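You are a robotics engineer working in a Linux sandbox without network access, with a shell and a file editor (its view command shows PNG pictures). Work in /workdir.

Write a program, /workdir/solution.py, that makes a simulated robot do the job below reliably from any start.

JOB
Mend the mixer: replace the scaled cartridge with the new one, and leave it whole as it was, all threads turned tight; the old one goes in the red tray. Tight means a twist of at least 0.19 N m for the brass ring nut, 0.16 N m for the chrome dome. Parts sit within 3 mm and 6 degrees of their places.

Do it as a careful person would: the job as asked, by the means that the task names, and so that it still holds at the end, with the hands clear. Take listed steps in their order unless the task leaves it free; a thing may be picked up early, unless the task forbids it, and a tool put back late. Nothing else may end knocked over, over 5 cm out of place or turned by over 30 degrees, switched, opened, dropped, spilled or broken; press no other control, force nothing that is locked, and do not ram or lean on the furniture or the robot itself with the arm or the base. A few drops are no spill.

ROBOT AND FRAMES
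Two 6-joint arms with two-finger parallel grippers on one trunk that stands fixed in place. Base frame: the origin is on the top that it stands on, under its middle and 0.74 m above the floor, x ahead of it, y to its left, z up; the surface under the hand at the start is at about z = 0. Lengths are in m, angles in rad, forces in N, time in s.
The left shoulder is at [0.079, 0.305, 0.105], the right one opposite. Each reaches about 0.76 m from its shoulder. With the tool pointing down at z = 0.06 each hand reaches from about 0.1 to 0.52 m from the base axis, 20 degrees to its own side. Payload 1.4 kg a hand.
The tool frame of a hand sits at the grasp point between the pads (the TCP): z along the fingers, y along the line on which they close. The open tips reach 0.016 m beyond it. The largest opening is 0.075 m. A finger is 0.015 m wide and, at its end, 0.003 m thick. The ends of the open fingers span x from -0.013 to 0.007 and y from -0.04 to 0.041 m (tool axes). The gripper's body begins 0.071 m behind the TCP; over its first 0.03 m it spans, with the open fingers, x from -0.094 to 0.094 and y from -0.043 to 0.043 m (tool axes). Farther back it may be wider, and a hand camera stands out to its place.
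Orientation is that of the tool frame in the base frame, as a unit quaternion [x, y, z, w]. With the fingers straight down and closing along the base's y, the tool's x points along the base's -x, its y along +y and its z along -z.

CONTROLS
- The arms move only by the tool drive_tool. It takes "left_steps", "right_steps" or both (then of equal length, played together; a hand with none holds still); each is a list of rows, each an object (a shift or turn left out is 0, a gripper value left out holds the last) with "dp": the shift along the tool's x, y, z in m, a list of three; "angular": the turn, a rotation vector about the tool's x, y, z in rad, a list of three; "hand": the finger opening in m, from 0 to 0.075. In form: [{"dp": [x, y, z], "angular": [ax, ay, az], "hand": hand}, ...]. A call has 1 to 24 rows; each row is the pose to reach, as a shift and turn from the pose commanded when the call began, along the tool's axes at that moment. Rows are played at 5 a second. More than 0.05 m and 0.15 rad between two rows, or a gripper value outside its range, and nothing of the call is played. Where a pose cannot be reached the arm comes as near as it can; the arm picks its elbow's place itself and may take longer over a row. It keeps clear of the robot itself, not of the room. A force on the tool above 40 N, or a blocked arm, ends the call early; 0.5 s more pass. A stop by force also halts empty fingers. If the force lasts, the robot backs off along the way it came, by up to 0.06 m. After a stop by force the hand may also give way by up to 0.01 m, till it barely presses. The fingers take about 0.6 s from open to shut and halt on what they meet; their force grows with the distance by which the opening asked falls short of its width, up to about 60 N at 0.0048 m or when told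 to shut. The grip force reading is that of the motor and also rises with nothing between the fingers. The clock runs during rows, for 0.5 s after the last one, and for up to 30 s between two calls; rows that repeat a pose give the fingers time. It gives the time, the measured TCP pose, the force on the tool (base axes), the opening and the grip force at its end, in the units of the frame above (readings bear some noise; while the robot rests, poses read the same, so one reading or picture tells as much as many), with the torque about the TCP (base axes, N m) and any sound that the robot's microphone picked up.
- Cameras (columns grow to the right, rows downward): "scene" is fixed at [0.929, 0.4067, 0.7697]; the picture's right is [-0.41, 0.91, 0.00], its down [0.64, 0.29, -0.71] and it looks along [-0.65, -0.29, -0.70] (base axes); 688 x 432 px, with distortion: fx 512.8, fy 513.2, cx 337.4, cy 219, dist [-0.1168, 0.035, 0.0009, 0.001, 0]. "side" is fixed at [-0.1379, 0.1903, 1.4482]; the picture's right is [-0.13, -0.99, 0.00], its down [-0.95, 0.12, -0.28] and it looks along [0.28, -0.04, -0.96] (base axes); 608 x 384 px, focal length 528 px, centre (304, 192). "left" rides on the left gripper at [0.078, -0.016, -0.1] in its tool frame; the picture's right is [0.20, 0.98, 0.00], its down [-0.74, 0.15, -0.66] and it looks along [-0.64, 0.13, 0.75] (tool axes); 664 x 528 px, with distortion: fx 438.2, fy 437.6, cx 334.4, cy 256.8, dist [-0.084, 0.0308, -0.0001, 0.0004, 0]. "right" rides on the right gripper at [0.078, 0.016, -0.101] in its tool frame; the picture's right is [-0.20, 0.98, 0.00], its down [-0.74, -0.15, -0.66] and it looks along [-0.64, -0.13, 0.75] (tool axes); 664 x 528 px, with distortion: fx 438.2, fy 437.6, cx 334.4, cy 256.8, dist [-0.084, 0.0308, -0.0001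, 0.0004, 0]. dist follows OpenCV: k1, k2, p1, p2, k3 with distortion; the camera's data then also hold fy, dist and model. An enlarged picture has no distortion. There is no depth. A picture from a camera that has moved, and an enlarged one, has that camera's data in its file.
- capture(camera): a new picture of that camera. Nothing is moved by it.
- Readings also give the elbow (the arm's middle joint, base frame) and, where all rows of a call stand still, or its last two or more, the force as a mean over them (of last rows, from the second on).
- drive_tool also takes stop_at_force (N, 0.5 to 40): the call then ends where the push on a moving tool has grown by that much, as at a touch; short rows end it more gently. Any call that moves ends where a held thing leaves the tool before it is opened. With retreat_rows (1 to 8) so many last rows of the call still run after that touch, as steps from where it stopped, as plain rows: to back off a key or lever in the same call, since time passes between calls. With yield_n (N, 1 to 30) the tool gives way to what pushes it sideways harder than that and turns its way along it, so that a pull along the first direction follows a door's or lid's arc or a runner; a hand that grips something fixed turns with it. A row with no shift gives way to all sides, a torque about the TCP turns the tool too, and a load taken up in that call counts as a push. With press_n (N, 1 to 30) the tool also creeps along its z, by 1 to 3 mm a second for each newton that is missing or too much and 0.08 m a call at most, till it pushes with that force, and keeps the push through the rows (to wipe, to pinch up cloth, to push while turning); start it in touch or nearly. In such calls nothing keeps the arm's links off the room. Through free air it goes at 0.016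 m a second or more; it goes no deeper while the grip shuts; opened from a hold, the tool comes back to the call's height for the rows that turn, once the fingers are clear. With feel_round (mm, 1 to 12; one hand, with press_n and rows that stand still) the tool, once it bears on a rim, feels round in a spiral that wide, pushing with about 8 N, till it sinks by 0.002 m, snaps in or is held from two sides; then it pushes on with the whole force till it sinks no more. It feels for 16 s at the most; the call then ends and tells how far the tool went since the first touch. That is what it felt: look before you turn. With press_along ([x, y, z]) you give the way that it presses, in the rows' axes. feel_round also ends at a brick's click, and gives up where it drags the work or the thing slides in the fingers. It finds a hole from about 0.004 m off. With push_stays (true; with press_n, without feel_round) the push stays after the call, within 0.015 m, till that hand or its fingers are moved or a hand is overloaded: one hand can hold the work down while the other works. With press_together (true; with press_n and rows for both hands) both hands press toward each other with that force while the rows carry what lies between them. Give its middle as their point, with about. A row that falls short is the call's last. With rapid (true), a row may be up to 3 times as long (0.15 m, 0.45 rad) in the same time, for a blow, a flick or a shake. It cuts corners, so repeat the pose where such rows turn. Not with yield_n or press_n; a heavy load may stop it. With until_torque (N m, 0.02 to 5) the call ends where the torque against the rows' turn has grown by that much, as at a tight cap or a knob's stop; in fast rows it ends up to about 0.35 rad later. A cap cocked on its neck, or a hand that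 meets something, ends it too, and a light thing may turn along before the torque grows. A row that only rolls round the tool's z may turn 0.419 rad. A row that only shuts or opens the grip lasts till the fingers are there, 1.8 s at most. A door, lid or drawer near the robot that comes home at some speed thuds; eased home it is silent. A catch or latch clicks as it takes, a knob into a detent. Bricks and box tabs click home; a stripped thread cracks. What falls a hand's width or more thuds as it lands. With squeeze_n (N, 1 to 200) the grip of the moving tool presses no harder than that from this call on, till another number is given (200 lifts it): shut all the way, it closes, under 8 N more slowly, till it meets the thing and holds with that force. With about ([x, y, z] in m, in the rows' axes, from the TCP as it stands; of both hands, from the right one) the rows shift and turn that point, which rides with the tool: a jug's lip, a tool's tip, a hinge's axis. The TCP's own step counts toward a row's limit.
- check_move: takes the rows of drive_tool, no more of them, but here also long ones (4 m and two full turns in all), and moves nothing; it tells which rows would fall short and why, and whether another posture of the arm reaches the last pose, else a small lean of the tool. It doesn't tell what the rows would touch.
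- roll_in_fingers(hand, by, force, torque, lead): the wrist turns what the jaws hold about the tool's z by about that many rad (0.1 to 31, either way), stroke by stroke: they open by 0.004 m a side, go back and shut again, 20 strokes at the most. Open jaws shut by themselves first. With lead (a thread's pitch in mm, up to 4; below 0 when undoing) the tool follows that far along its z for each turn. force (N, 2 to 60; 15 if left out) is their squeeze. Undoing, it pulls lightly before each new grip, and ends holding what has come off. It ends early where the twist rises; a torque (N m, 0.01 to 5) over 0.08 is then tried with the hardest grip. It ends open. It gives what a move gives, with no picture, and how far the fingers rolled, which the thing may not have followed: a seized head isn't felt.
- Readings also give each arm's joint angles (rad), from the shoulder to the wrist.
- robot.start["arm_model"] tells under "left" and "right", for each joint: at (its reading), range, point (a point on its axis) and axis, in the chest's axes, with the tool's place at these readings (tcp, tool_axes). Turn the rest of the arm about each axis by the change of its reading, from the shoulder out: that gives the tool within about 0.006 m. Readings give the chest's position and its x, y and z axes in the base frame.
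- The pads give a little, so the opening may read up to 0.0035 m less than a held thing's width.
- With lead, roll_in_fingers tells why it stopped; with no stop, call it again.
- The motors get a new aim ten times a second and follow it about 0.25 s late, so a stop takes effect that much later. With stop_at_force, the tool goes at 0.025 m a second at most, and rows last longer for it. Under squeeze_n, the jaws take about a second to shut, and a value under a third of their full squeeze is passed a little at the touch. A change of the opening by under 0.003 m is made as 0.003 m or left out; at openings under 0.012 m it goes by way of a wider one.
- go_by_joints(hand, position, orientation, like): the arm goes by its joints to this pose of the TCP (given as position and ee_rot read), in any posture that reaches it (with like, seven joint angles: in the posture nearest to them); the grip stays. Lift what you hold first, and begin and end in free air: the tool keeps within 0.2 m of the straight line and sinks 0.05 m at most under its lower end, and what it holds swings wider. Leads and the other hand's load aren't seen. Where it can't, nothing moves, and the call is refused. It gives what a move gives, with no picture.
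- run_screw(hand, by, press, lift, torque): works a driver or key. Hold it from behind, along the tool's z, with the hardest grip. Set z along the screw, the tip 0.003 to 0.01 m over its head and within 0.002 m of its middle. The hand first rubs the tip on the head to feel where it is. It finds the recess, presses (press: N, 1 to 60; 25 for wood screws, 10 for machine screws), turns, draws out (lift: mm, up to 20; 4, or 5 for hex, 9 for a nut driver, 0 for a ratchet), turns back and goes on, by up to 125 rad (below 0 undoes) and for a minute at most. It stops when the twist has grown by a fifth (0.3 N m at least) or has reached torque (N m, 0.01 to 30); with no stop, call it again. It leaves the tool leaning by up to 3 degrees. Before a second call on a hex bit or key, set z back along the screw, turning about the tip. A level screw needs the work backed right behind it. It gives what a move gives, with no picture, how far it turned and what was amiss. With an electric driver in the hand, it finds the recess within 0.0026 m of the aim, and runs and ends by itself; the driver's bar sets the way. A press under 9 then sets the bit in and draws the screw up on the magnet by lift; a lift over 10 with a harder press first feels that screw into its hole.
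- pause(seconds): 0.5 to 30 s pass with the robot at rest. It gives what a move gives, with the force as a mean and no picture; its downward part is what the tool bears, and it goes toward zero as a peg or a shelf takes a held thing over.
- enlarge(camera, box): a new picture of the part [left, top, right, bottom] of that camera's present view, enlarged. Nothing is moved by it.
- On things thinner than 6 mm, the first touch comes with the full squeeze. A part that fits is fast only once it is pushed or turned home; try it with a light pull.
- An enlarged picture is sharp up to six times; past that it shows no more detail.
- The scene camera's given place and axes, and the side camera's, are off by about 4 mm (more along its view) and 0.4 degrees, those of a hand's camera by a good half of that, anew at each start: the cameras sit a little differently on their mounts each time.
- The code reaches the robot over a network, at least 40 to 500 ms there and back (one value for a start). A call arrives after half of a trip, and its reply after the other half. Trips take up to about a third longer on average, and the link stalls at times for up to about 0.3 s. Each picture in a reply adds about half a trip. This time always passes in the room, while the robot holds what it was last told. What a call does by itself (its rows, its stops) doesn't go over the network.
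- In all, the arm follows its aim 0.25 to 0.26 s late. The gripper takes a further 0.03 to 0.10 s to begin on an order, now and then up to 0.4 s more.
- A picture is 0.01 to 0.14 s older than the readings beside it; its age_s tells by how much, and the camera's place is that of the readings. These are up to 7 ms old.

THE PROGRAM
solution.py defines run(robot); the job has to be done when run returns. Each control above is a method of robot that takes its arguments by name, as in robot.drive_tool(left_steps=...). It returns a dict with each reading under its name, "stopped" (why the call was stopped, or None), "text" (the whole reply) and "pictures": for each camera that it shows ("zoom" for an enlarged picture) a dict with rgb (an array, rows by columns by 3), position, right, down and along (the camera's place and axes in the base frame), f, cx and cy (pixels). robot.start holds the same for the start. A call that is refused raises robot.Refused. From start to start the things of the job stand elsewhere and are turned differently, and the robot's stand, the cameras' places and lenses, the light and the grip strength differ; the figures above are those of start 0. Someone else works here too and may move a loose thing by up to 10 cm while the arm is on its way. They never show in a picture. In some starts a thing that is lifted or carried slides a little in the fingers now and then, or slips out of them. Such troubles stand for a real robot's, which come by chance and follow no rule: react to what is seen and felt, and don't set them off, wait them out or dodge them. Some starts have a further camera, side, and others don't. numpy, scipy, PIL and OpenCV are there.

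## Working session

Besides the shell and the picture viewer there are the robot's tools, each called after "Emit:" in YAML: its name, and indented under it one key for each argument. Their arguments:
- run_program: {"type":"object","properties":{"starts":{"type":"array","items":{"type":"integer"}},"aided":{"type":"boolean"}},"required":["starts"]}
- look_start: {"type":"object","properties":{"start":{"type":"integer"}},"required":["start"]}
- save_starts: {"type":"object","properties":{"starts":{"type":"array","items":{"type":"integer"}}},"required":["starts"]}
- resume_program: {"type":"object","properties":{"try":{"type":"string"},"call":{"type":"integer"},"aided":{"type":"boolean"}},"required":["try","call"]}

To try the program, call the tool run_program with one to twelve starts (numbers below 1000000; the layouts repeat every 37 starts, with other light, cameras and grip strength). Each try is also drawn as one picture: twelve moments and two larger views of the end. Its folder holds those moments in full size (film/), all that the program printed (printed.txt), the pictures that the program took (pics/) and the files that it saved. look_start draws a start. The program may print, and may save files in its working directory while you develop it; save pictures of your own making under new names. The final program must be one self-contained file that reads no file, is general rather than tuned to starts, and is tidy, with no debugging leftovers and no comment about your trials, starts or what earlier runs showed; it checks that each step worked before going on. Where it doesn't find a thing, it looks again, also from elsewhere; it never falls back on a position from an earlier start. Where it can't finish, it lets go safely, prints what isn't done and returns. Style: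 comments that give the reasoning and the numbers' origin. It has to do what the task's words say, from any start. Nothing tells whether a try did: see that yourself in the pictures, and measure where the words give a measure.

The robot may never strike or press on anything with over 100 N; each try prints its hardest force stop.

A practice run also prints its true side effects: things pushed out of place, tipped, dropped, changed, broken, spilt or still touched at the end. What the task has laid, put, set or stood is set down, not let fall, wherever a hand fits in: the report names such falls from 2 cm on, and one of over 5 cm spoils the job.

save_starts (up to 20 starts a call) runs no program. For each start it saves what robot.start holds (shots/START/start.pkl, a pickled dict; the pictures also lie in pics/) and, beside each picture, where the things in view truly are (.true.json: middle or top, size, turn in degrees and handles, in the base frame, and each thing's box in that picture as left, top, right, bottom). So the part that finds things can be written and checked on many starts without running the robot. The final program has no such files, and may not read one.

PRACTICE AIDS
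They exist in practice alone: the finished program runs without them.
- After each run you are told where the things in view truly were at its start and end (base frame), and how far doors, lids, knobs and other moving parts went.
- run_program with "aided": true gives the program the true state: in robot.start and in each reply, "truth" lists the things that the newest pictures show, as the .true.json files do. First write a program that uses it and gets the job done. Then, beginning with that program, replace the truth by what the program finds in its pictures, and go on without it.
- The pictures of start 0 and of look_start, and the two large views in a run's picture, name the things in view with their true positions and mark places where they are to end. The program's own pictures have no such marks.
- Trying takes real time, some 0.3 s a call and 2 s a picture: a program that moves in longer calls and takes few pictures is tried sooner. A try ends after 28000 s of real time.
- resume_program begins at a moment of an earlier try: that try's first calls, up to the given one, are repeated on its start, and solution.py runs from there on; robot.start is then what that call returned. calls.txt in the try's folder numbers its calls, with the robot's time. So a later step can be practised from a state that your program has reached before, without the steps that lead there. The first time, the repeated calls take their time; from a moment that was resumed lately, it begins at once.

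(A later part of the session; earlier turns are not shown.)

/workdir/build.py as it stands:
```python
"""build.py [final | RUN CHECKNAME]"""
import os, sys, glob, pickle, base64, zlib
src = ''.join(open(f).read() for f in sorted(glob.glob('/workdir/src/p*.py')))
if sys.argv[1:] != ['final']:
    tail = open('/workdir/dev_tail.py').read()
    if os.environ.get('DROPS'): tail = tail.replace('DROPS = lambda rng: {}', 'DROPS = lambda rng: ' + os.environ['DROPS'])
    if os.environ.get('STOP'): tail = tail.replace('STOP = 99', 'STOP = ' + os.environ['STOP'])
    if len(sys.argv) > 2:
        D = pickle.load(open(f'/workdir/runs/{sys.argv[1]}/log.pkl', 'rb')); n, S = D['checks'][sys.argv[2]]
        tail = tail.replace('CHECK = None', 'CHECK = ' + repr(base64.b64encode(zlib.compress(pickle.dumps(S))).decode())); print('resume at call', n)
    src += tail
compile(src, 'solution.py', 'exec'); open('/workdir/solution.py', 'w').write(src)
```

```bash
cd /workdir && cat dev_tail.py dev/ev.py dev/ed.py; sed -n 362,400p src/p1_base.py
```

```text
# ======== development harness
import sys, pickle, time, base64, zlib, traceback
np.set_printoptions(precision=1, suppress=True, linewidth=220)
VIEWS, EVENTS, CHECKS, NOTES, JOB = [], [], {}, [], None
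NAMES = dict(lever='tap lever', dome='chrome dome', nut='nut', old='scaled', new='new cartridge', mixer='basin mixer', tray='red tray')
def say(*a):
    NOTES.append(f'[{P.n:3d}] ' + ' '.join(str(x) for x in a))
class Proxy:
    def __init__(s, robot):
        s.robot, s.start, s.Refused, s.n, s.truth, s.last, s.was = robot, robot.start, robot.Refused, 0, {}, None, None
    def __getattr__(s, name):
        def call(**kw):
            r = getattr(s.robot, name)(**kw); s.n += 1; s.last = r
            s.now = {}
            for t in r.get('truth') or []:
                for k, v in NAMES.items():
                    if v in t['name'] and 'leaflet' not in t['name'] and 'centre' in t:
                        o = s.truth.get(k); s.truth[k] = s.now[k] = t; d = o and np.array(t['centre']) - o['centre']
                        if o and JOB and np.linalg.norm(d) > 0.012 and getattr(JOB, k) is not JOB.held and getattr(JOB, k) not in JOB.mounted and k != s.was: say('  MOVED', k, d * 1e3, tell(k), 'hand', JOB.arm.pose.p * 1e3)
            s.was = JOB and key_of(JOB, JOB.held)
            odd = [l for l in r.get('text', '').split('\n') if l.startswith(('heard', 'stop', 'left hand')) and not l.startswith('stops so')]
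            if odd or r.get('stopped'): say('   !', *[o[:110] for o in odd or [r.get('stopped')]])
            return r
        return call
def plain(p): return None if p is None else (p.p.copy(), p.R.copy())
def unplain(p): return None if p is None else Pose(*p)
KEYS = 'lever dome nut old new mixer tray'.split()
def key_of(job, t): return next((k for k in KEYS if getattr(job, k) is t), None)
def state(job):
    a = job.arm
    return dict(errors=a.errors.copy(), mount=plain(a.mount), given=plain(a.given_mount), white=a.white, aim=plain(a.aim), poses={k: plain(getattr(job, k).pose) for k in KEYS},
                mounted=[key_of(job, t) for t in job.mounted], held=key_of(job, job.held), lost=job.lost and key_of(job, job.lost), grip=plain(job.grip), board=plain(job.board.pose) if job.board else None,
                keyed={k: getattr(job, k).keyed for k in KEYS[:5]}, held_width=getattr(job, 'held_width', 0), done=list(job.done), q=a.q, width=a.width)
def restore(job, S):
    a = job.arm
    a.errors, a.mount, a.given_mount, a.white, a.aim = S['errors'].copy(), unplain(S['mount']), unplain(S['given']), S['white'], unplain(S['aim'])
    for k in KEYS: getattr(job, k).pose = unplain(S['poses'][k])
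    for k, v in S['keyed'].items(): getattr(job, k).keyed = v
    job.mounted = [getattr(job, k) for k in S['mounted']]; job.held = S['held'] and getattr(job, S['held']); job.grip = unplain(S['grip']); job.lost = S.get('lost') and getattr(job, S['lost'])
    job.board = S['board'] and Landmark(BOARD_SIZE, BOARD_TOP, True, unplain(S['board'])); job.held_width = S['held_width']; job.done = list(S['done'])
    a.q, a.width = S['q'], S['width']
def true_axis(k, T=None):
    t = (T or P.truth).get(k)
    if not t: return None
    c = np.array(t['centre']); c[2] = t['foot_top_z'][0]
    if k in ('lever', 'mixer'): c = c - (0.036 if k == 'lever' else 0.018) * heading(math.radians(t['yaw']))
    return c, t['yaw'], t['tilt']
def tell(k):
    a, m = true_axis(k), true_axis('mixer')
    if not a or not m: return '-'
    return f"true {k}{'' if k in P.now else '(old)'} d={(a[0] - m[0] * [1, 1, 0]) * 1e3} yaw={wrap(a[1] - m[1], 360):.0f} tilt={a[2]}"
def mine(job, k, pose=None):
    t = getattr(job, k); pose = pose or (job.arm.pose @ job.grip.inv() if t is job.held else t.pose)
    if pose is None or job.mixer.pose is None: return '-'
    m = true_axis('mixer'); rot = turn((math.radians(m[1]) - job.mixer.pose.yaw) * UP) if m else np.eye(3)
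    return f"mine d={rot @ (pose.p - job.mixer.pose.p * [1, 1, 0]) * 1e3} yaw={math.degrees(wrap(pose.yaw - job.mixer.pose.yaw)):.0f} tilt={math.degrees(pose.tilt):.0f}"
SHARES = []
def hook(cls, name, before=None, after=None):
    old = getattr(cls, name)
    def new(self, *a, **kw):
        token = before(self, *a, **kw) if before else None
        r = old(self, *a, **kw)
        if after: after(self, r, token, *a, **kw)
        return r
    setattr(cls, name, new)
def install():
    global refine
    old_refine = refine
    def logged_refine(*a, **kw):
        r = old_refine(*a, **kw); SHARES.append(round(float(r[1]), 2)); return r
    refine = logged_refine
    def after_look(arm, view, *a, **kw):
        pic = next(iter(P.last['pictures'].values())); pic = {k: v for k, v in pic.items() if k != 'rgb'}
        pic['png'] = cv2.imencode('.png', np.ascontiguousarray(view.rgb))[1].tobytes()
        view.index = len(VIEWS); VIEWS.append(dict(pic=pic, q=arm.q, width=arm.width, truth=P.last.get('truth'), call=P.n, tag=''))
    hook(Arm, 'look', after=after_look)
    def logger(name):
        def before(job, *a, **kw):
            SHARES.clear(); return state(job), time.process_time()
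        def after(job, r, token, *a, **kw):
            views = [v for x in a for v in (x if isinstance(x, list) else [x]) if isinstance(v, View)]
            k = next((key_of(job, x) for x in a if isinstance(x, Thing)), None) or (key_of(job, job.held) if name == 'measure_held' else None)
            EVENTS.append(dict(name=name, part=k, before=token[0], after=state(job), views=[v.index for v in views], tools=[plain(v.tool) for v in views], result=[(s, plain(p)) for s, p in r] if isinstance(r, list) else r, truth=dict(P.now), call=P.n,
                               args=[x for x in a if isinstance(x, (float, str, np.ndarray))]))
            if name == 'measure_mixer':
                d = job.mixer.pose.p - token[0]['poses']['mixer'][0]; more = f'moved {d * 1e3} z={job.mixer.pose.p[2] * 1e3:.1f}'
            elif name.startswith('search'):
                more = ' ; '.join(f'{s:.2f} {mine(job, k, p)}' for s, p in r[:2]) + ' | ' + tell(k); r = len(r); SHARES.clear()
            else: more = f'{mine(job, k)} | {tell(k)}' if k else ''
            say(f'  e{len(EVENTS) - 1} {name}', k or '', f'v{views[-1].index}' if views else '', np.round(r, 2) if isinstance(r, float) else r, SHARES, more)
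        return before, after
    for name in LOGGED: hook(Job, name, *logger(name))
    def before_press(arm, goal, *a, **kw):
        k = key_of(JOB, JOB.held)
        return f'{mine(JOB, k)} | {tell(k)}' if k else ''
    def after_press(arm, r, token, *a, **kw):
        k = key_of(JOB, JOB.held)
        say(f'  press from {token} -> short {r * 1e3:.1f} lag {(arm.pose.p[2] - arm.goal.p[2]) * 1e3:.1f} F={arm.force[2]} w={arm.width * 1e3:.1f}', tell(k) if k else '')
    hook(Arm, 'press', before_press, after_press)
    hook(Job, 'close_on', after=lambda job, r, t, part, *a: say(f'  closed w={job.arm.width * 1e3:.1f}', tell(key_of(job, part))))
    hook(Job, 'twist', after=lambda job, r, t, part, *a: say(f'  twist {r:.2f}', tell(key_of(job, part))))
    hook(Job, 'pick', lambda job, part, tool: say('  pick', key_of(job, part), 'pad', (part.pose.inv() @ tool)(PAD) * 1e3, 'z', (part.pose.inv() @ tool).R[:, 2] * 10, f'access {job.access(tool, part):.2f}'))
    hook(Job, 'read_key', after=lambda job, r, t, part: say('  key', r, mine(job, 'new'), tell('new')))
    hook(Job, 'comes_free', after=lambda job, r, t: say('  free', r))
    def before_step(job, step, part):
        if len(job.done) >= STOP: raise GiveUp('stop')
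        CHECKS[f'{step.__name__}_{key_of(job, part)}'] = (P.n, state(job)); say('==', step.__name__, part.name, f't={P.last.get("t") if P.last else 0} cpu={time.process_time():.0f}')
    hook(Job, 'persist', before_step)
    hook(Job, 'recover', lambda job: say('  RECOVER', LAST[-1], f'w={job.arm.width * 1e3:.1f} z={job.arm.pose.p[2] * 1e3:.0f}', tell(key_of(job, job.held))))
    Mishap.__init__ = lambda e, text: LAST.append(text)
    global flank
    old_flank = flank
    def flank(*a):
        r = old_flank(*a); say(f'  flank {r:.1f}'); return r
    rng = np.random.default_rng(int(abs(P.start['left_position'][0] * 1e4 + P.start['left_position'][1] * 1e7)))
    plan = DROPS(rng); say('drops', plan)
    def after_arrived(arm, r, token, *a):
        job = JOB
        if not job or not job.held or not job.holding(): return
        k = key_of(job, job.held); key = ('fit_' if len(job.done) > 3 else 'remove_') + k
        if plan.get(key) == 0 and arm.pose.p[2] > job.taken_at + 0.02:
            del plan[key]; say('  DROP', key, mine(job, k))
            arm.take(P.drive_tool(left_steps=[{'hand': arm.width + 0.005}] * 3 + [{'hand': 0.0}] * 4)); arm.aim = arm.read
            raise Mishap('injected drop')
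    def before_play(arm, joints, **kw):
        job = JOB
        if not job or not job.held or not job.holding() or sys._getframe(3).f_code.co_name != 'swing': return
        k = key_of(job, job.held); key = ('fit_' if len(job.done) > 3 else 'remove_') + k
        if plan.get(key) and len(joints) > 4:
            n = int(plan.pop(key) * (min(len(joints), 20) - 3)); say('  DROP', key, n, len(joints))
            rows = [arm.row(arm.kin.forward(q)[0]) for q in joints[:n + 4]]; rows[n]['hand'] = arm.width + 0.005
            arm.take(P.drive_tool(left_steps=rows + [dict(rows[-1], hand=0.0)] * 4)); arm.aim = arm.read
            raise Mishap('injected drop')
    hook(Arm, 'play', before_play)
    hook(Arm, 'arrived', after=after_arrived)
    hook(Job, 'take', after=lambda job, *a: setattr(job, 'taken_at', job.arm.pose.p[2]))
    old_init = Job.__init__
    def init(job, *a):
        global JOB
        old_init(job, *a); JOB = job
        if CHECK: restore(job, pickle.loads(zlib.decompress(base64.b64decode(CHECK))))
    Job.__init__ = init
LOGGED = ['measure', 'measure_held', 'measure_mixer', 'search', 'search_top', 'is_clear', 'tray_stayed']
LAST = []
STOP = 99
DROPS = lambda rng: {}
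CHECK = None
real_run = run
def run(robot):
    global P
    P = Proxy(robot); P.now = {}; install(); t0 = time.time()
    try:
        real_run(P)
    except BaseException as e:
        say('EXC', traceback.format_exc()[-1500:]); print('EXC', repr(e), NOTES[-2][:150] if len(NOTES) > 1 else '')
    finally:
        S = dict(robot.start); S['pictures'] = {k: v for k, v in S['pictures'].items() if k == 'left'}
        pickle.dump(dict(start=S, log=VIEWS, events=EVENTS, checks=CHECKS), open('log.pkl', 'wb'))
        open('notes.txt', 'w').write('\n'.join(NOTES) + '\n')
        print(f'calls {P.n} views {len(VIEWS)} real {time.time() - t0:.0f} cpu {time.process_time():.0f}')
"""replay logged events offline"""
from data import *
import shapes
G={'__name__':'sol'}
src=''.join(open(f).read() for f in sorted(glob.glob('/workdir/src/p*.py')))+open('/workdir/dev_tail.py').read()
open('/tmp/sol_dev.py','w').write(src); exec(compile(src,'/tmp/sol_dev.py','exec'),G)
globals().update({k:v for k,v in G.items() if k not in('__name__','load','run')})
np.set_printoptions(precision=2, suppress=True, linewidth=200)
_C={}
def log(run):
    if run not in _C:
        if len(_C)>3: _C.clear()
        _C[run]=load(run)
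    return _C[run]
def job_at(run,S):
    D=log(run); job=Job(Arm(Stub(D['start']),'left')); restore(job,S); return job
def event(run,i,when='before'):
    D=log(run); e=D['events'][i]; job=job_at(run,e[when]); V=[]
    for k,t in zip(e['views'],e['tools']):
        v=view_of(G,job.arm,D['log'][k]); v.tool=unplain(t); V.append(v)
    job.arm.q,job.arm.width=e[when]['q'],e[when]['width']
    return job,V,e
def events(run,name,part=None):
    return [i for i,e in enumerate(log(run)['events']) if e['name']==name and (part is None or e['part']==part)]
def over(v,items,size=450): return shapes.overlay(G,v,items,size=size)
def sub(s, old, new):
    assert s.count(old) == 1, (s.count(old), old)
    return s.replace(old, new)
def between(s, a, b, new):
    assert s.count(a) == 1, (s.count(a), a)
    i = s.index(a); j = s.index(b, i) if b else len(s); return s[:i] + new + s[j:]
class F:
    def __init__(s, name):
        import glob; s.path = glob.glob(f'/workdir/src/{name}*.py')[0] if not name.endswith('.py') else '/workdir/' + name
    def __enter__(s): s.t = open(s.path).read(); return s
    def sub(s, a, b): s.t = sub(s.t, a, b)
    def between(s, a, b, c): s.t = between(s.t, a, b, c)
    def __exit__(s, e, *a):
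        if e is None: open(s.path, 'w').write(s.t)

    @property
    def pose(self):
        """Where the tool truly is."""
        return self.pose_at(self.q)

    @property
    def goal(self):
        """Where the tool is told to be; it differs from `pose` while the hand presses."""
        return self.pose_at(self.kin.inverse(self.aim, self.q))

    def joints_for(self, pose, seed=None):
        """Readings at which the tool truly has this pose, limits aside."""
        foot, hand, stretch = self.frames()
        pose = Pose(self.kin.tool.p + np.linalg.solve(stretch, pose.p - self.kin.tool.p), pose.R)
        bent = self.kin.inverse(foot.inv() @ pose @ hand.inv(),
                                self.kin.home if seed is None else seed)
        if bent is None:
            return None
        return bent - self.bend(bent - self.bend(bent - self.errors[self.OFFSET]))

    def room(self, pose):
        """How far the joints stay from their limits at this pose; below 0 it is out of reach."""
        q = self.joints_for(pose)
        return -1.0 if q is None else self.kin.room(q).min()

    def clearance(self, q, tool, hand):
        """How far the hand keeps from the arm's own foot, shoulder and upper arm (70 mm thick).

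        The calibration leaves the foot's place open, but the TCP reads within a few mm of it.
        """
        read, at, _ = self.kin.forward(q)
        points = Pose(read.p, tool.R)(hand.probes)
        rods = np.r_[np.linspace(at[0], at[1], 4), np.linspace(at[1], at[2], 14)]
        return min(np.linalg.norm(points[:, None] - rods, axis=2).min() - 35 * MM,
                   FOOT_HULL.distance(points - at[0] * [1, 1, 0]).min() + 5 * MM)

    def allows(self, *poses):
        """Whether the controller would take the tool from where it is through these poses."""
```

```bash
cd /workdir && python build.py && cat src/p3*.py && sed -n 332,362p src/p1_base.py
```

```text
# ---------------------------------------------------------------------------- calibration

def robust_weights(residuals, scale):
    """Cauchy weights: a residual of several times the scale hardly counts."""
    return 1 / (1 + (residuals / scale) ** 2) / scale ** 2


def fit_mount(arm, views):
    """Find where the camera truly sits on the hand, from the outline of the open fingers.

    The fingers stay put in all pictures while the background changes, so the mean picture
    shows them dark on an even ground.
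    """
    view = copy.copy(views[0])
    view.tool, arm.mount = Pose(), arm.given_mount
    light = np.mean([np.log(v.smooth().mean(2) + 10) for v in views], 0)
    points, tangents = [], []
    for side in (-1, 1):
        for line, sense in ((FINGER_OUTER, 1), (FINGER_INNER, -1)):
            p, t = along_lines((line + [0, view.width / 2, 0]) * [1, side, 1], 2.5 * MM)
            points.append(p)
            tangents.append(t * side * sense)
    points, tangents = np.concatenate(points), np.concatenate(tangents)
    normals = view.across(points, tangents)[1]
    steps = np.arange(-8, 8.1) * MM
    shifts = grid(steps, steps, 1.5 * steps[::2]) @ arm.mount.R.T
    pixels = view.project(points + shifts[:, None])
    contrast = view.sample(light, pixels + 3 * normals) - view.sample(light, pixels - 3 * normals)
    shift = shifts[np.argmax(np.minimum(contrast, 0.4).mean(1))]
    for reach in (5, 3, 2, 2):
        pixels, normals = view.across(points + shift, tangents)
        steps, rises = view.profiles(light, pixels, normals, reach)
        offsets, heights = best_peaks(steps, rises, rises)
        slopes = view.slopes(points + shift, normals)
        weighted = slopes.T * robust_weights(offsets, reach / 3) * (heights > 0.02)
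        shift = shift + np.linalg.solve(weighted @ slopes + np.eye(3), weighted @ offsets)
    if np.median(np.abs(offsets)) > 1:
        raise GiveUp('the fingers are not seen clearly enough to calibrate the camera')
    arm.mount = arm.given_mount.shifted(-shift)
    # The fingers are a neutral grey, which tells the colour of the light.
    faces = view.project(grid([6.5 * MM], [-1, 1], np.arange(-45, -20) * MM)
                         * [1, view.width / 2 + 5 * MM, 1] + shift)
    grey = np.sum([v.sample(v.rgb, faces).mean(0) for v in views], 0)
    arm.white = grey / grey.mean()


class Plan:
    """The table seen from above, as a map of cells, from some pictures."""
    CELL = 4 * MM

    def __init__(self, views, middle, reach, level):
        steps = np.arange(-reach, reach, self.CELL)
        self.cells = grid(middle[0] + steps, middle[1] + steps, [level])
        self.views, self.shape = views, (len(steps), len(steps))
        self.seen = np.array([view.sees(self.cells) for view in views])

    def share(self, colour):
        """In what share of the pictures that show a cell it has this colour."""
        hits = [view.sample(view.colours[colour], view.project(self.cells)) for view in self.views]
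        return (hits * self.seen).sum(0) / np.maximum(self.seen.sum(0), 1)

    def rectangle(self, evidence, size):
        """Pose of the rectangle that covers the most evidence, and that sum over its area."""
        evidence = (evidence * self.seen.any(0)).reshape(self.shape).astype(np.float32)
        half = math.ceil(math.hypot(*size) / 2 / self.CELL)
        steps = np.arange(-half, half + 1) * self.CELL
        best = None, -1.0
        for yaw in np.radians(np.arange(0, 180, 2)):
            inset = np.array(size) / 2 - np.abs(grid(steps, steps) @ turn(yaw * UP)[:2, :2])
            kernel = np.clip(inset.min(1) / self.CELL + 0.5, 0, 1).reshape(len(steps), -1)
            sums = cv2.filter2D(evidence, -1, kernel / kernel.sum(), borderType=cv2.BORDER_CONSTANT)
            if sums.max() > best[1]:
                best = standing(self.cells[sums.argmax()] * [1, 1, 0], yaw), sums.max()
        return best


class Landmark:
    """A flat rectangle of known size and height whose edges the arm is calibrated against."""

    def __init__(self, size, level, green_inside, pose):
        self.size, self.level, self.green_inside, self.pose = size, level, green_inside, pose
        corners = np.array([(1, 1, 0), (-1, 1, 0), (-1, -1, 0), (1, -1, 0)]) * [*size, 0] / 2
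        self.points, tangents = along_lines(corners + level * UP, sum(size) / 90, closed=True)
        self.tangents = -tangents

    def covers(self, points, margin=0.0):
        return (np.abs(self.pose.inv()(points)[:, :2]) < np.array(self.size) / 2 + margin).all(1)

    def edges(self, view, reach, others):
        """Outline points, their normals in the picture, and how far off the edge is found."""
        points = self.pose(self.points)
        shown = view.sees(points, -reach if reach > 15 else reach + 3, 0 if reach > 15 else 3 * MM)
        for other in others:
            shown &= ~other.hides(view.camera.p, points, 2 * MM)
        pixels, normals = view.across(points[shown], self.tangents[shown] @ self.pose.R.T)
        if reach > 15:
            # Far from the fit, the board's edge is where the last green ends, going outward.
            steps, rises = view.profiles(-view.colours['green'].astype(np.float32), pixels, normals, reach, 1)
            offsets, heights = best_peaks(steps, rises, (rises > 0.3) * (steps + reach + 1))
            found = heights > 0.3
            found &= view.sees(view.on_level(pixels + (offsets + 4)[:, None] * normals, self.level), 5, 3 * MM)
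        else:
            steps, rises = view.profiles(view.off_green, pixels, normals, reach, 3)
            if self.green_inside:
                # The wooden rim gives a second rise farther out: take the first clear one.
                merit = (rises > 0.45 * rises.max(1, keepdims=True)) * (reach + 1 - steps)
            else:
                rises = -rises
                merit = rises
            offsets, heights = best_peaks(steps, rises, merit)
            found = heights > 2.0
        return points[shown][found], normals[found], offsets[found], shown.sum()


# What each of the arm's errors is expected to be at most, as a standard deviation.
ERROR_SPREAD = np.r_[np.radians([0.01, 3, 3, 3, 3, 3]), np.radians([0.001, 0.1, 0.3, 0.4, 0.8, 0.3]),
                     [0.003] * 6, [2 * MM] * 3, np.radians([0.3] * 3),
                     4 * MM, np.radians([0.5, 1.2]), [0.007] * 9]
SLACK = np.radians([0.08] * 6)


def calibrate(arm, views, landmarks, reaches, others=()):
    """Fit the arm's errors and the landmarks' places so that all pictures agree (Gauss-Newton).

    Each picture also gets a little slack of its own in each joint, for what the model lacks.
    """
    own = len(arm.errors)
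    first_view = own + 3 * len(landmarks)
    spread = np.r_[ERROR_SPREAD, np.ones(first_view - own), np.tile(SLACK, len(views))]
    for reach in reaches:
        rows, misses, tried = [], [], 0
        for i, view in enumerate(views):
            twists = arm.twists(view.q + view.slack)
            for k, landmark in enumerate(landmarks):
                points, normals, offsets, count = landmark.edges(view, reach, others)
                slopes = view.slopes(points, normals)
                row = np.zeros((len(points), len(spread)))
                row[:, :own] = -np.c_[slopes, np.cross(points, slopes)] @ twists.T
                row[:, own + 3 * k:][:, :3] = np.c_[slopes[:, :2], np.cross(points - landmark.pose.p, slopes)[:, 2]]
                row[:, first_view + 6 * i:][:, :6] = row[:, :6]
                rows.append(row)
                misses.append(offsets)
                tried += count
        rows, misses = np.concatenate(rows), np.concatenate(misses)
        now = np.concatenate([arm.errors, np.zeros(first_view - own), *[v.slack for v in views]])
        step = np.zeros(len(spread))
        for scale in np.geomspace(reach / 2, max(reach / 12, 0.7), 6):
            # Neighbouring points share their errors, so each counts for a fraction only.
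            weighted = rows.T * robust_weights(misses - rows @ step, scale) / 4
            step = np.linalg.solve(weighted @ rows + np.diag(spread ** -2), weighted @ misses - now / spread ** 2)
        arm.errors = arm.errors + step[:own]
        for landmark, (x, y, yaw) in zip(landmarks, step[own:first_view].reshape(-1, 3)):
            landmark.pose = landmark.pose.turned(yaw * UP).shifted([x, y, 0])
        for view, slack in zip(views, step[first_view:].reshape(-1, 6)):
            view.slack = view.slack + slack
            view.tool = arm.pose_at(view.q + view.slack)
    return np.sum(np.abs(misses - rows @ step) < 1.0) / max(tried, 1)


BOARD_SIZE, BOARD_TOP = (0.5978, 0.2578), 10 * MM
PLATE_SIZE, PLATE_TOP = (0.16, 0.12), 22.7 * MM

    def frames(self):
        """The foot's and the hand's errors as poses, and the stretch as a matrix."""
        height, roll, pitch = self.errors[self.FOOT]
        return (Pose(height * UP, turn([roll, pitch, 0])),
                Pose(self.errors[self.HAND_SHIFT], turn(self.errors[self.HAND_TURN])),
                np.eye(3) + self.errors[self.STRETCH].reshape(3, 3))

    def loads(self, q):
        """What offset, sag and play are multiplied by; a tenth of a N m takes up the play."""
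        weight = self.kin.weight(q)
        return np.array([np.ones(6), weight, np.tanh(weight / 0.1)])

    def bend(self, q):
        return (self.errors[:18].reshape(3, 6) * self.loads(q)).sum(0)

    def pose_at(self, q):
        foot, hand, stretch = self.frames()
        pose = foot @ self.kin.forward(q + self.bend(q))[0] @ hand
        return Pose(self.kin.tool.p + stretch @ (pose.p - self.kin.tool.p), pose.R)

    def twists(self, q):
        """How the hand moves with each of the errors: (shift at the origin, turn), one a row."""
        tool, points, axes = self.kin.forward(q + self.bend(q))
        joints = np.c_[np.cross(points, axes), axes]
        return np.r_[(self.loads(q)[:, :, None] * joints).reshape(18, 6),
                     np.c_[tool.R.T, np.zeros((3, 3))],
                     np.c_[np.cross(tool.p, tool.R.T), tool.R.T],
                     np.eye(6)[2:5],
                     np.kron(np.eye(6)[:3], (tool.p - self.kin.tool.p)[:, None])]
```

Emit:
run_program:
  starts: [123,144,116,117,118,119,120,121,122,124,125,126]
  aided: true

```text
start 123: the program ran to its end; ended at 708 s after 421 calls; force stops 0; side effects: none; picture: runs/036_start123/film.png
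truly, at the start (base frame, m): new cartridge middle [0.228, 0.402, 0.047], turned -3.0 degrees; chrome dome middle [0.335, 0.195, 0.126], turned -180.0 degrees; tap lever middle [0.299, 0.195, 0.152], turned -180.0 degrees; scrap top [0.36, 0.345, 0.014], turned -90.0 degrees; red tray middle [0.36, 0.345, 0.023], turned -90.0 degrees; basin mixer middle [0.317, 0.195, 0.064], turned -180.0 degrees; tap board middle [0.32, 0.12, 0.005], turned -90.0 degrees; basin mixer leaflet middle [0.574, -0.143, 0.133], turned -87.0 degrees; yellow t-shirt middle [0.49, 0.532, 0.022], its own corners (two of the hem, then the upper outer ends) [[0.513, 0.481, 0.003], [0.484, 0.536, 0.002], [0.552, 0.564, 0.001], [0.375, 0.488, 0.002]], the middle of its top edge [0.455, 0.577, 0.002], 22% lying open
truly, at the end (base frame, m): new cartridge middle [0.335, 0.194, 0.113], turned -180.0 degrees; chrome dome middle [0.335, 0.195, 0.126], turned 14.0 degrees; tap lever middle [0.298, 0.195, 0.152], turned -179.0 degrees; scaled cartridge middle [0.359, 0.344, 0.051], turned -165.0 degrees; scrap top [0.36, 0.345, 0.014], turned -90.0 degrees; basin mixer middle [0.317, 0.195, 0.064], turned 180.0 degrees; tap board middle [0.32, 0.12, 0.005], turned -90.0 degrees; basin mixer leaflet middle [0.574, -0.143, 0.133], turned -87.0 degrees; red tray middle [0.36, 0.345, 0.023], turned -90.0 degrees; yellow t-shirt middle [0.49, 0.532, 0.022], its own corners (two of the hem, then the upper outer ends) [[0.513, 0.481, 0.003], [0.484, 0.536, 0.002], [0.552, 0.564, 0.001], [0.375, 0.488, 0.002]], the middle of its top edge [0.455, 0.577, 0.002], 22% lying open
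calls 421 views 37 real 1355 cpu 24

start 144: the program ran to its end; ended at 673 s after 414 calls; force stops 0; side effects: none; picture: runs/036_start144/film.png
truly, at the start (base frame, m): new cartridge middle [0.246, 0.363, 0.047], turned 26.0 degrees; chrome dome middle [0.335, 0.195, 0.126], turned -180.0 degrees; tap lever middle [0.299, 0.195, 0.152], turned -180.0 degrees; scrap top [0.353, 0.323, 0.014], turned 178.0 degrees; red tray middle [0.353, 0.323, 0.023], turned 178.0 degrees; basin mixer middle [0.317, 0.195, 0.064], turned -180.0 degrees; basin mixer leaflet middle [0.578, -0.178, 0.133], turned -90.0 degrees; tap board middle [0.32, 0.12, 0.005], turned -90.0 degrees; yellow t-shirt middle [0.49, 0.532, 0.022], its own corners (two of the hem, then the upper outer ends) [[0.513, 0.481, 0.003], [0.484, 0.536, 0.002], [0.552, 0.564, 0.001], [0.375, 0.488, 0.002]], the middle of its top edge [0.455, 0.577, 0.002], 22% lying open
truly, at the end (base frame, m): new cartridge middle [0.335, 0.194, 0.113], turned 180.0 degrees; chrome dome middle [0.335, 0.195, 0.126], turned 20.0 degrees; tap lever middle [0.299, 0.194, 0.152], turned -178.0 degrees; scaled cartridge middle [0.35, 0.322, 0.051], turned 180.0 degrees; scrap top [0.353, 0.323, 0.014], turned 178.0 degrees; basin mixer middle [0.317, 0.195, 0.064], turned -180.0 degrees; tap board middle [0.32, 0.12, 0.005], turned -90.0 degrees; basin mixer leaflet middle [0.578, -0.178, 0.133], turned -90.0 degrees; red tray middle [0.353, 0.323, 0.023], turned 178.0 degrees; yellow t-shirt middle [0.49, 0.532, 0.022], its own corners (two of the hem, then the upper outer ends) [[0.513, 0.481, 0.003], [0.484, 0.536, 0.002], [0.552, 0.564, 0.001], [0.375, 0.488, 0.002]], the middle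 of its top edge [0.455, 0.577, 0.002], 22% lying open
calls 414 views 37 real 1269 cpu 23

start 116: the program ran to its end; ended at 685 s after 412 calls; force stops 0; side effects: none; picture: runs/036_start116/film.png
truly, at the start (base frame, m): new cartridge middle [0.2, 0.356, 0.047], turned 134.0 degrees; chrome dome middle [0.335, 0.195, 0.126], turned -180.0 degrees; tap lever middle [0.299, 0.195, 0.152], turned -180.0 degrees; scrap top [0.36, 0.345, 0.014], turned -90.0 degrees; red tray middle [0.36, 0.345, 0.023], turned -90.0 degrees; basin mixer middle [0.317, 0.195, 0.064], turned -180.0 degrees; basin mixer leaflet middle [0.593, -0.186, 0.133], turned -91.0 degrees; tap board middle [0.32, 0.12, 0.005], turned -90.0 degrees; yellow t-shirt middle [0.49, 0.532, 0.022], its own corners (two of the hem, then the upper outer ends) [[0.513, 0.481, 0.003], [0.484, 0.536, 0.002], [0.552, 0.564, 0.001], [0.375, 0.488, 0.002]], the middle of its top edge [0.455, 0.577, 0.002], 22% lying open
truly, at the end (base frame, m): new cartridge middle [0.336, 0.194, 0.113], turned -180.0 degrees; chrome dome middle [0.335, 0.195, 0.126], turned 15.0 degrees; tap lever middle [0.299, 0.194, 0.152], turned -179.0 degrees; scaled cartridge middle [0.361, 0.342, 0.051], turned -166.0 degrees; scrap top [0.36, 0.345, 0.014], turned -90.0 degrees; basin mixer middle [0.317, 0.195, 0.064], turned 180.0 degrees; tap board middle [0.32, 0.12, 0.005], turned -90.0 degrees; basin mixer leaflet middle [0.593, -0.186, 0.133], turned -91.0 degrees; red tray middle [0.36, 0.345, 0.023], turned -90.0 degrees; yellow t-shirt middle [0.49, 0.532, 0.022], its own corners (two of the hem, then the upper outer ends) [[0.513, 0.481, 0.003], [0.484, 0.536, 0.002], [0.552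, 0.564, 0.001], [0.375, 0.488, 0.002]], the middle of its top edge [0.455, 0.577, 0.002], 22% lying open
calls 412 views 38 real 1233 cpu 22

start 117: the program ran to its end; ended at 1606 s after 852 calls; force stops 3, the hardest at 54 N; side effects: none; picture: runs/036_start117/film.png
truly, at the start (base frame, m): new cartridge middle [0.133, 0.405, 0.017], turned -86.0 degrees; chrome dome middle [0.382, 0.247, 0.126], turned 161.0 degrees; tap lever middle [0.348, 0.259, 0.152], turned 161.0 degrees; scrap top [0.36, 0.445, 0.014], turned -90.0 degrees; red tray middle [0.36, 0.445, 0.023], turned -90.0 degrees; basin mixer middle [0.365, 0.253, 0.064], turned 161.0 degrees; tap board middle [0.32, 0.22, 0.005], turned -90.0 degrees; basin mixer leaflet middle [0.587, -0.12, 0.133], turned -92.0 degrees; yellow t-shirt middle [0.49, 0.632, 0.022], its own corners (two of the hem, then the upper outer ends) [[0.513, 0.581, 0.003], [0.484, 0.636, 0.002], [0.552, 0.664, 0.001], [0.375, 0.588, 0.002]], the middle of its top edge [0.455, 0.677, 0.002], 22% lying open
truly, at the end (base frame, m): new cartridge middle [0.384, 0.246, 0.113], turned 163.0 degrees; chrome dome middle [0.385, 0.247, 0.126], turned 34.0 degrees; tap lever middle [0.35, 0.257, 0.152], turned 163.0 degrees; scaled cartridge middle [0.386, 0.399, 0.051], turned -100.0 degrees; basin mixer middle [0.368, 0.253, 0.064], turned 161.0 degrees; tap board middle [0.321, 0.22, 0.005], turned -90.0 degrees; basin mixer leaflet middle [0.587, -0.12, 0.133], turned -92.0 degrees; red tray middle [0.359, 0.444, 0.023], turned -91.0 degrees; yellow t-shirt middle [0.491, 0.634, 0.021], its own corners (two of the hem, then the upper outer ends) [[0.515, 0.577, 0.002], [0.485, 0.641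, 0.002], [0.554, 0.665, 0.001], [0.381, 0.594, 0.003]], the middle of its top edge [0.458, 0.683, 0.002], 22% lying open
Trying again: the chrome dome does not go on.
Trying again: a move ended early: stopped in row 2 (left hand): the force on the tool passed its limit at 54 N (the readings are from after the stop); the commanded pose is now the measured one.
calls 852 views 104 real 2992 cpu 188

start 118: the program ran to its end; ended at 711 s after 447 calls; force stops 0; side effects: none; picture: runs/036_start118/film.png
truly, at the start (base frame, m): new cartridge middle [0.131, 0.443, 0.018], turned -85.0 degrees; chrome dome middle [0.382, 0.247, 0.126], turned 161.0 degrees; tap lever middle [0.348, 0.259, 0.152], turned 161.0 degrees; scrap top [0.36, 0.445, 0.014], turned -90.0 degrees; red tray middle [0.36, 0.445, 0.023], turned -90.0 degrees; basin mixer middle [0.365, 0.253, 0.064], turned 161.0 degrees; tap board middle [0.32, 0.22, 0.005], turned -90.0 degrees; basin mixer leaflet middle [0.613, -0.133, 0.133], turned -91.0 degrees; yellow t-shirt middle [0.49, 0.632, 0.022], its own corners (two of the hem, then the upper outer ends) [[0.513, 0.581, 0.003], [0.484, 0.636, 0.002], [0.552, 0.664, 0.001], [0.375, 0.588, 0.002]], the middle of its top edge [0.455, 0.677, 0.002], 22% lying open; iron middle [0.741, -0.52, 0.196], turned -90.0 degrees; iron heat dial middle [0.742, -0.535, 0.199], turned to 0.0 degrees (shut 0.0, open 270.0)
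truly, at the end (base frame, m): new cartridge middle [0.383, 0.246, 0.113], turned 161.0 degrees; chrome dome middle [0.383, 0.246, 0.126], turned -9.0 degrees; tap lever middle [0.348, 0.257, 0.152], turned 163.0 degrees; scaled cartridge middle [0.357, 0.441, 0.051], turned -150.0 degrees; scrap top [0.36, 0.445, 0.014], turned -90.0 degrees; basin mixer middle [0.366, 0.252, 0.064], turned 161.0 degrees; tap board middle [0.32, 0.22, 0.005], turned -90.0 degrees; red tray middle [0.36, 0.445, 0.023], turned -90.0 degrees; basin mixer leaflet middle [0.613, -0.133, 0.133], turned -91.0 degrees; iron middle [0.741, -0.52, 0.196], turned -90.0 degrees; iron heat dial middle [0.742, -0.535, 0.199], turned to 0.0 degrees (shut 0.0, open 270.0); yellow t-shirt middle [0.49, 0.632, 0.022], its own corners (two of the hem, then the upper outer ends) [[0.513, 0.581, 0.003], [0.484, 0.636, 0.002], [0.552, 0.664, 0.001], [0.375, 0.588, 0.002]], the middle of its top edge [0.455, 0.677, 0.002], 22% lying open
truly, parts that move: iron heat dial turns from 0 (shut) to 270 (open) degrees: 0 at the start, 0 to 0 on the way, 0 at the end
calls 447 views 39 real 1327 cpu 24

start 119: the program ran to its end; ended at 936 s after 531 calls; force stops 0; side effects: none; picture: runs/036_start119/film.png
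truly, at the start (base frame, m): new cartridge middle [0.215, 0.496, 0.047], turned -75.0 degrees; chrome dome middle [0.382, 0.247, 0.126], turned 161.0 degrees; tap lever middle [0.348, 0.259, 0.152], turned 161.0 degrees; scrap top [0.36, 0.445, 0.014], turned -90.0 degrees; red tray middle [0.36, 0.445, 0.023], turned -90.0 degrees; basin mixer middle [0.365, 0.253, 0.064], turned 161.0 degrees; tap board middle [0.32, 0.22, 0.005], turned -90.0 degrees; basin mixer leaflet middle [0.571, -0.045, 0.133], turned -89.0 degrees; yellow t-shirt middle [0.49, 0.632, 0.022], its own corners (two of the hem, then the upper outer ends) [[0.513, 0.581, 0.003], [0.484, 0.636, 0.002], [0.552, 0.664, 0.001], [0.375, 0.588, 0.002]], the middle of its top edge [0.455, 0.677, 0.002], 22% lying open; iron middle [0.741, -0.52, 0.196], turned -90.0 degrees; iron heat dial middle [0.742, -0.535, 0.199], turned to 0.0 degrees (shut 0.0, open 270.0)
truly, at the end (base frame, m): new cartridge middle [0.383, 0.245, 0.113], turned 161.0 degrees; chrome dome middle [0.383, 0.247, 0.126], turned 173.0 degrees; tap lever middle [0.348, 0.258, 0.152], turned 162.0 degrees; scaled cartridge middle [0.36, 0.442, 0.051], turned -149.0 degrees; scrap top [0.361, 0.445, 0.014], turned -90.0 degrees; basin mixer middle [0.366, 0.252, 0.064], turned 161.0 degrees; tap board middle [0.32, 0.22, 0.005], turned -90.0 degrees; red tray middle [0.361, 0.445, 0.023], turned -90.0 degrees; basin mixer leaflet middle [0.571, -0.045, 0.133], turned -89.0 degrees; iron middle [0.741, -0.52, 0.196], turned -90.0 degrees; iron heat dial middle [0.742, -0.535, 0.199], turned to 0.0 degrees (shut 0.0, open 270.0); yellow t-shirt middle [0.49, 0.632, 0.022], its own corners (two of the hem, then the upper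 outer ends) [[0.513, 0.581, 0.003], [0.484, 0.636, 0.002], [0.552, 0.664, 0.001], [0.375, 0.588, 0.002]], the middle of its top edge [0.455, 0.677, 0.002], 22% lying open
truly, parts that move: iron heat dial turns from 0 (shut) to 270 (open) degrees: 0 at the start, 0 to 0 on the way, 0 at the end
Trying again: the new cartridge does not go on.
calls 531 views 44 real 1696 cpu 25

start 120: the program ran to its end; ended at 751 s after 350 calls; force stops 0; side effects: bm nut is still touched; picture: runs/036_start120/film.png
truly, at the start (base frame, m): new cartridge middle [0.14, 0.453, 0.018], turned -87.0 degrees; chrome dome middle [0.382, 0.247, 0.126], turned 161.0 degrees; tap lever middle [0.348, 0.259, 0.152], turned 161.0 degrees; scrap top [0.36, 0.445, 0.014], turned -90.0 degrees; red tray middle [0.36, 0.445, 0.023], turned -90.0 degrees; basin mixer middle [0.365, 0.253, 0.064], turned 161.0 degrees; tap board middle [0.32, 0.22, 0.005], turned -90.0 degrees; basin mixer leaflet middle [0.594, -0.136, 0.133], turned -95.0 degrees; yellow t-shirt middle [0.49, 0.632, 0.022], its own corners (two of the hem, then the upper outer ends) [[0.513, 0.581, 0.003], [0.484, 0.636, 0.002], [0.552, 0.664, 0.001], [0.375, 0.588, 0.002]], the middle of its top edge [0.455, 0.677, 0.002], 22% lying open; iron middle [0.741, -0.52, 0.196], turned -90.0 degrees
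truly, at the end (base frame, m): new cartridge middle [0.383, 0.246, 0.113], turned 163.0 degrees; brass ring nut middle [0.392, 0.116, 0.09], turned 113.0 degrees; chrome dome middle [0.231, 0.048, 0.018], turned 129.0 degrees; tap lever middle [0.255, 0.134, 0.026], turned -180.0 degrees; scrap top [0.361, 0.445, 0.014], turned -90.0 degrees; basin mixer middle [0.366, 0.253, 0.064], turned 161.0 degrees; tap board middle [0.321, 0.22, 0.005], turned -90.0 degrees; basin mixer leaflet middle [0.594, -0.136, 0.133], turned -95.0 degrees; red tray middle [0.361, 0.445, 0.023], turned -90.0 degrees; iron middle [0.741, -0.52, 0.196], turned -90.0 degrees
EXC GiveUp('the board is too crowded') [350]   e41 is_clear  v47 False [] 
calls 350 views 48 real 1293 cpu 45

start 121: the program ran to its end; ended at 806 s after 425 calls; force stops 0; side effects: none; picture: runs/036_start121/film.png
truly, at the start (base frame, m): new cartridge middle [0.229, 0.361, 0.047], turned -133.0 degrees; chrome dome middle [0.335, 0.195, 0.126], turned -180.0 degrees; tap lever middle [0.299, 0.195, 0.152], turned -180.0 degrees; scrap top [0.36, 0.345, 0.014], turned -90.0 degrees; red tray middle [0.36, 0.345, 0.023], turned -90.0 degrees; basin mixer middle [0.317, 0.195, 0.064], turned -180.0 degrees; basin mixer leaflet middle [0.6, -0.191, 0.133], turned -87.0 degrees; tap board middle [0.32, 0.12, 0.005], turned -90.0 degrees; yellow t-shirt middle [0.49, 0.532, 0.022], its own corners (two of the hem, then the upper outer ends) [[0.513, 0.481, 0.003], [0.484, 0.536, 0.002], [0.552, 0.564, 0.001], [0.375, 0.488, 0.002]], the middle of its top edge [0.455, 0.577, 0.002], 22% lying open
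truly, at the end (base frame, m): new cartridge middle [0.335, 0.194, 0.113], turned 179.0 degrees; chrome dome middle [0.335, 0.195, 0.126], turned 1.0 degrees; tap lever middle [0.298, 0.194, 0.152], turned -179.0 degrees; scaled cartridge middle [0.36, 0.345, 0.051], turned -165.0 degrees; scrap top [0.36, 0.345, 0.014], turned -90.0 degrees; basin mixer middle [0.317, 0.195, 0.064], turned 180.0 degrees; tap board middle [0.32, 0.12, 0.005], turned -90.0 degrees; basin mixer leaflet middle [0.6, -0.191, 0.133], turned -87.0 degrees; red tray middle [0.36, 0.345, 0.023], turned -90.0 degrees; yellow t-shirt middle [0.49, 0.532, 0.022], its own corners (two of the hem, then the upper outer ends) [[0.513, 0.481, 0.003], [0.484, 0.536, 0.002], [0.552, 0.564, 0.001], [0.375, 0.488, 0.002]], the middle of its top edge [0.455, 0.577, 0.002], 22% lying open
Trying again: a move ended early: stopped in row 5 (left hand): the held thing left the tool; the commanded pose is now the measured one.
calls 425 views 39 real 1506 cpu 50

start 122: the program ran to its end; ended at 1222 s after 499 calls; force stops 0; side effects: none; picture: runs/036_start122/film.png
truly, at the start (base frame, m): new cartridge middle [0.238, 0.362, 0.047], turned 154.0 degrees; chrome dome middle [0.335, 0.195, 0.126], turned -180.0 degrees; tap lever middle [0.299, 0.195, 0.152], turned -180.0 degrees; scrap top [0.36, 0.345, 0.014], turned -90.0 degrees; red tray middle [0.36, 0.345, 0.023], turned -90.0 degrees; basin mixer middle [0.317, 0.195, 0.064], turned -180.0 degrees; basin mixer leaflet middle [0.571, -0.219, 0.133], turned -88.0 degrees; tap board middle [0.32, 0.12, 0.005], turned -90.0 degrees; yellow t-shirt middle [0.49, 0.532, 0.022], its own corners (two of the hem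, then the upper outer ends) [[0.513, 0.481, 0.003], [0.484, 0.536, 0.002], [0.552, 0.564, 0.001], [0.375, 0.488, 0.002]], the middle of its top edge [0.455, 0.577, 0.002], 22% lying open
truly, at the end (base frame, m): new cartridge middle [0.335, 0.194, 0.113], turned -180.0 degrees; chrome dome middle [0.335, 0.195, 0.126], turned 16.0 degrees; tap lever middle [0.061, -0.008, 0.012], turned -117.0 degrees; scaled cartridge middle [0.358, 0.344, 0.051], turned -164.0 degrees; scrap top [0.36, 0.345, 0.014], turned -90.0 degrees; basin mixer leaflet middle [0.571, -0.219, 0.133], turned -88.0 degrees; tap board middle [0.32, 0.12, 0.005], turned -90.0 degrees; basin mixer middle [0.317, 0.195, 0.064], turned 180.0 degrees; red tray middle [0.36, 0.345, 0.023], turned -90.0 degrees
Trying again: a move ended early: stopped in row 7 (left hand): the held thing left the tool; the commanded pose is now the measured one.
Trying again: a move ended early: out of reach.
Trying again: a move ended early: out of reach.
Trying again: a move ended early: out of reach.
Trying again: a move ended early: out of reach.
Trying again: a move ended early: out of reach.
Trying again: a move ended early: out of reach.
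EXC GiveUp('the lever gave trouble time and again') [499]    ! left hand out of reach, approached as far as the arm can: row 2 (row 2: the arm would meet the robot's body; s
calls 499 views 64 real 2042 cpu 301

start 124: the program ran to its end; ended at 483 s after 166 calls; force stops 0; side effects: none; picture: runs/036_start124/film.png
truly, at the start (base frame, m): new cartridge middle [0.237, 0.396, 0.047], turned 41.0 degrees; chrome dome middle [0.335, 0.195, 0.126], turned -180.0 degrees; tap lever middle [0.299, 0.195, 0.152], turned -180.0 degrees; scrap top [0.36, 0.345, 0.014], turned -90.0 degrees; red tray middle [0.36, 0.345, 0.023], turned -90.0 degrees; basin mixer middle [0.317, 0.195, 0.064], turned -180.0 degrees; basin mixer leaflet middle [0.593, -0.21, 0.133], turned -94.0 degrees; tap board middle [0.32, 0.12, 0.005], turned -90.0 degrees; yellow t-shirt middle [0.49, 0.532, 0.022], its own corners (two of the hem, then the upper outer ends) [[0.513, 0.481, 0.003], [0.484, 0.536, 0.002], [0.552, 0.564, 0.001], [0.375, 0.488, 0.002]], the middle of its top edge [0.455, 0.577, 0.002], 22% lying open
truly, at the end (base frame, m): new cartridge middle [0.237, 0.396, 0.047], turned 41.0 degrees; brass ring nut middle [0.335, 0.195, 0.121], turned -180.0 degrees; chrome dome middle [0.335, 0.195, 0.126], turned -180.0 degrees; tap lever middle [0.258, 0.093, 0.026], turned -61.0 degrees; scaled cartridge middle [0.335, 0.194, 0.113], turned -180.0 degrees; scrap top [0.36, 0.345, 0.014], turned -90.0 degrees; basin mixer middle [0.317, 0.195, 0.064], turned -180.0 degrees; basin mixer leaflet middle [0.593, -0.21, 0.133], turned -94.0 degrees; tap board middle [0.32, 0.12, 0.005], turned -90.0 degrees; red tray middle [0.36, 0.345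, 0.023], turned -90.0 degrees; yellow t-shirt middle [0.49, 0.532, 0.022], its own corners (two of the hem, then the upper outer ends) [[0.513, 0.481, 0.003], [0.484, 0.536, 0.002], [0.552, 0.564, 0.001], [0.375, 0.488, 0.002]], the middle of its top edge [0.455, 0.577, 0.002], 22% lying open
Trying again: a move ended early: stopped in row 7 (left hand): the held thing left the tool; the commanded pose is now the measured one.
EXC GiveUp('the lever is nowhere to be found where the hand can get at it') [166]   e13 search_top lever v60 0 []  | true lever d=[-94.5 -70.5  -1. ] yaw=119 tilt=156
calls 166 views 61 real 1196 cpu 716

start 125: the program ran to its end; ended at 2186 s after 1229 calls; force stops 0; side effects: bm nut is still touched; picture: runs/036_start125/film.png
truly, at the start (base frame, m): new cartridge middle [0.211, 0.398, 0.047], turned 95.0 degrees; chrome dome middle [0.335, 0.195, 0.126], turned -180.0 degrees; tap lever middle [0.299, 0.195, 0.152], turned -180.0 degrees; scrap top [0.36, 0.345, 0.014], turned -90.0 degrees; red tray middle [0.36, 0.345, 0.023], turned -90.0 degrees; basin mixer middle [0.317, 0.195, 0.064], turned -180.0 degrees; basin mixer leaflet middle [0.586, -0.187, 0.133], turned -95.0 degrees; tap board middle [0.32, 0.12, 0.005], turned -90.0 degrees; yellow t-shirt middle [0.49, 0.532, 0.022], its own corners (two of the hem, then the upper outer ends) [[0.513, 0.481, 0.003], [0.484, 0.536, 0.002], [0.552, 0.564, 0.001], [0.375, 0.488, 0.002]], the middle of its top edge [0.455, 0.577, 0.002], 22% lying open
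truly, at the end (base frame, m): new cartridge middle [0.335, 0.194, 0.112], turned 179.0 degrees; brass ring nut middle [0.334, 0.194, 0.121], turned 157.0 degrees; chrome dome middle [0.315, 0.06, 0.018], turned 173.0 degrees; tap lever middle [0.195, 0.075, 0.026], turned 165.0 degrees; scaled cartridge middle [0.361, 0.344, 0.05], turned -165.0 degrees; scrap top [0.36, 0.345, 0.014], turned -90.0 degrees; basin mixer middle [0.317, 0.195, 0.064], turned 180.0 degrees; tap board middle [0.32, 0.12, 0.005], turned -90.0 degrees; red tray middle [0.36, 0.345, 0.022], turned -90.0 degrees; basin mixer leaflet middle [0.586, -0.187, 0.133], turned -95.0 degrees; yellow t-shirt middle [0.491, 0.531, 0.021], its own corners (two of the hem, then the upper outer ends) [[0.514, 0.48, 0.003], [0.484, 0.536, 0.002], [0.552, 0.564, 0.001], [0.387, 0.477, 0.008]], the middle of its top edge [0.455, 0.577, 0.002], 22% lying open
Trying again: the new cartridge does not go on.
Trying again: a move ended early: stopped in row 4 (left hand): the held thing left the tool; the commanded pose is now the measured one.
Trying again: a move ended early: stopped in row 5 (left hand): the held thing left the tool; the commanded pose is now the measured one.
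Trying again: a move ended early: stopped in row 5 (left hand): the held thing left the tool; the commanded pose is now the measured one.
Trying again: the ring nut does not get tight.
Trying again: the ring nut does not get tight.
Trying again: a move ended early: out of reach.
Trying again: the ring nut does not get tight.
EXC GiveUp('the ring nut gave trouble time and again') [1227]   closed w=37.0 true nut d=[ -1.   0. 112.] yaw=160 tilt=180
calls 1229 views 120 real 3829 cpu 106

start 126: the program ran to its end; ended at 688 s after 424 calls; force stops 0; side effects: none; picture: runs/036_start126/film.png
truly, at the start (base frame, m): new cartridge middle [0.229, 0.461, 0.047], turned 88.0 degrees; chrome dome middle [0.382, 0.247, 0.126], turned 161.0 degrees; tap lever middle [0.348, 0.259, 0.152], turned 161.0 degrees; scrap top [0.36, 0.445, 0.014], turned -90.0 degrees; red tray middle [0.36, 0.445, 0.023], turned -90.0 degrees; basin mixer middle [0.365, 0.253, 0.064], turned 161.0 degrees; tap board middle [0.32, 0.22, 0.005], turned -90.0 degrees; basin mixer leaflet middle [0.585, -0.119, 0.133], turned -86.0 degrees; yellow t-shirt middle [0.49, 0.632, 0.022], its own corners (two of the hem, then the upper outer ends) [[0.513, 0.581, 0.003], [0.484, 0.636, 0.002], [0.552, 0.664, 0.001], [0.375, 0.588, 0.002]], the middle of its top edge [0.455, 0.677, 0.002], 22% lying open; iron middle [0.741, -0.52, 0.196], turned -90.0 degrees; iron heat dial middle [0.742, -0.535, 0.199], turned to 0.0 degrees (shut 0.0, open 270.0)
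truly, at the end (base frame, m): new cartridge middle [0.383, 0.246, 0.113], turned 162.0 degrees; chrome dome middle [0.383, 0.247, 0.126], turned 168.0 degrees; tap lever middle [0.349, 0.258, 0.152], turned 162.0 degrees; scaled cartridge middle [0.359, 0.444, 0.051], turned -150.0 degrees; scrap top [0.361, 0.445, 0.014], turned -90.0 degrees; basin mixer middle [0.366, 0.253, 0.064], turned 161.0 degrees; tap board middle [0.321, 0.22, 0.005], turned -90.0 degrees; basin mixer leaflet middle [0.585, -0.119, 0.133], turned -86.0 degrees; red tray middle [0.361, 0.445, 0.023], turned -90.0 degrees; iron middle [0.741, -0.52, 0.196], turned -90.0 degrees; iron heat dial middle [0.742, -0.535, 0.199], turned to 0.0 degrees (shut 0.0, open 270.0); yellow t-shirt middle [0.49, 0.632, 0.022], its own corners (two of the hem, then the upper outer ends) [[0.513, 0.581, 0.003], [0.484, 0.636, 0.002], [0.552, 0.664, 0.001], [0.375, 0.588, 0.002]], the middle of its top edge [0.455, 0.677, 0.002], 22% lying open
truly, parts that move: iron heat dial turns from 0 (shut) to 270 (open) degrees: 0 at the start, 0 to 0 on the way, 0 at the end
calls 424 views 38 real 1366 cpu 23
```

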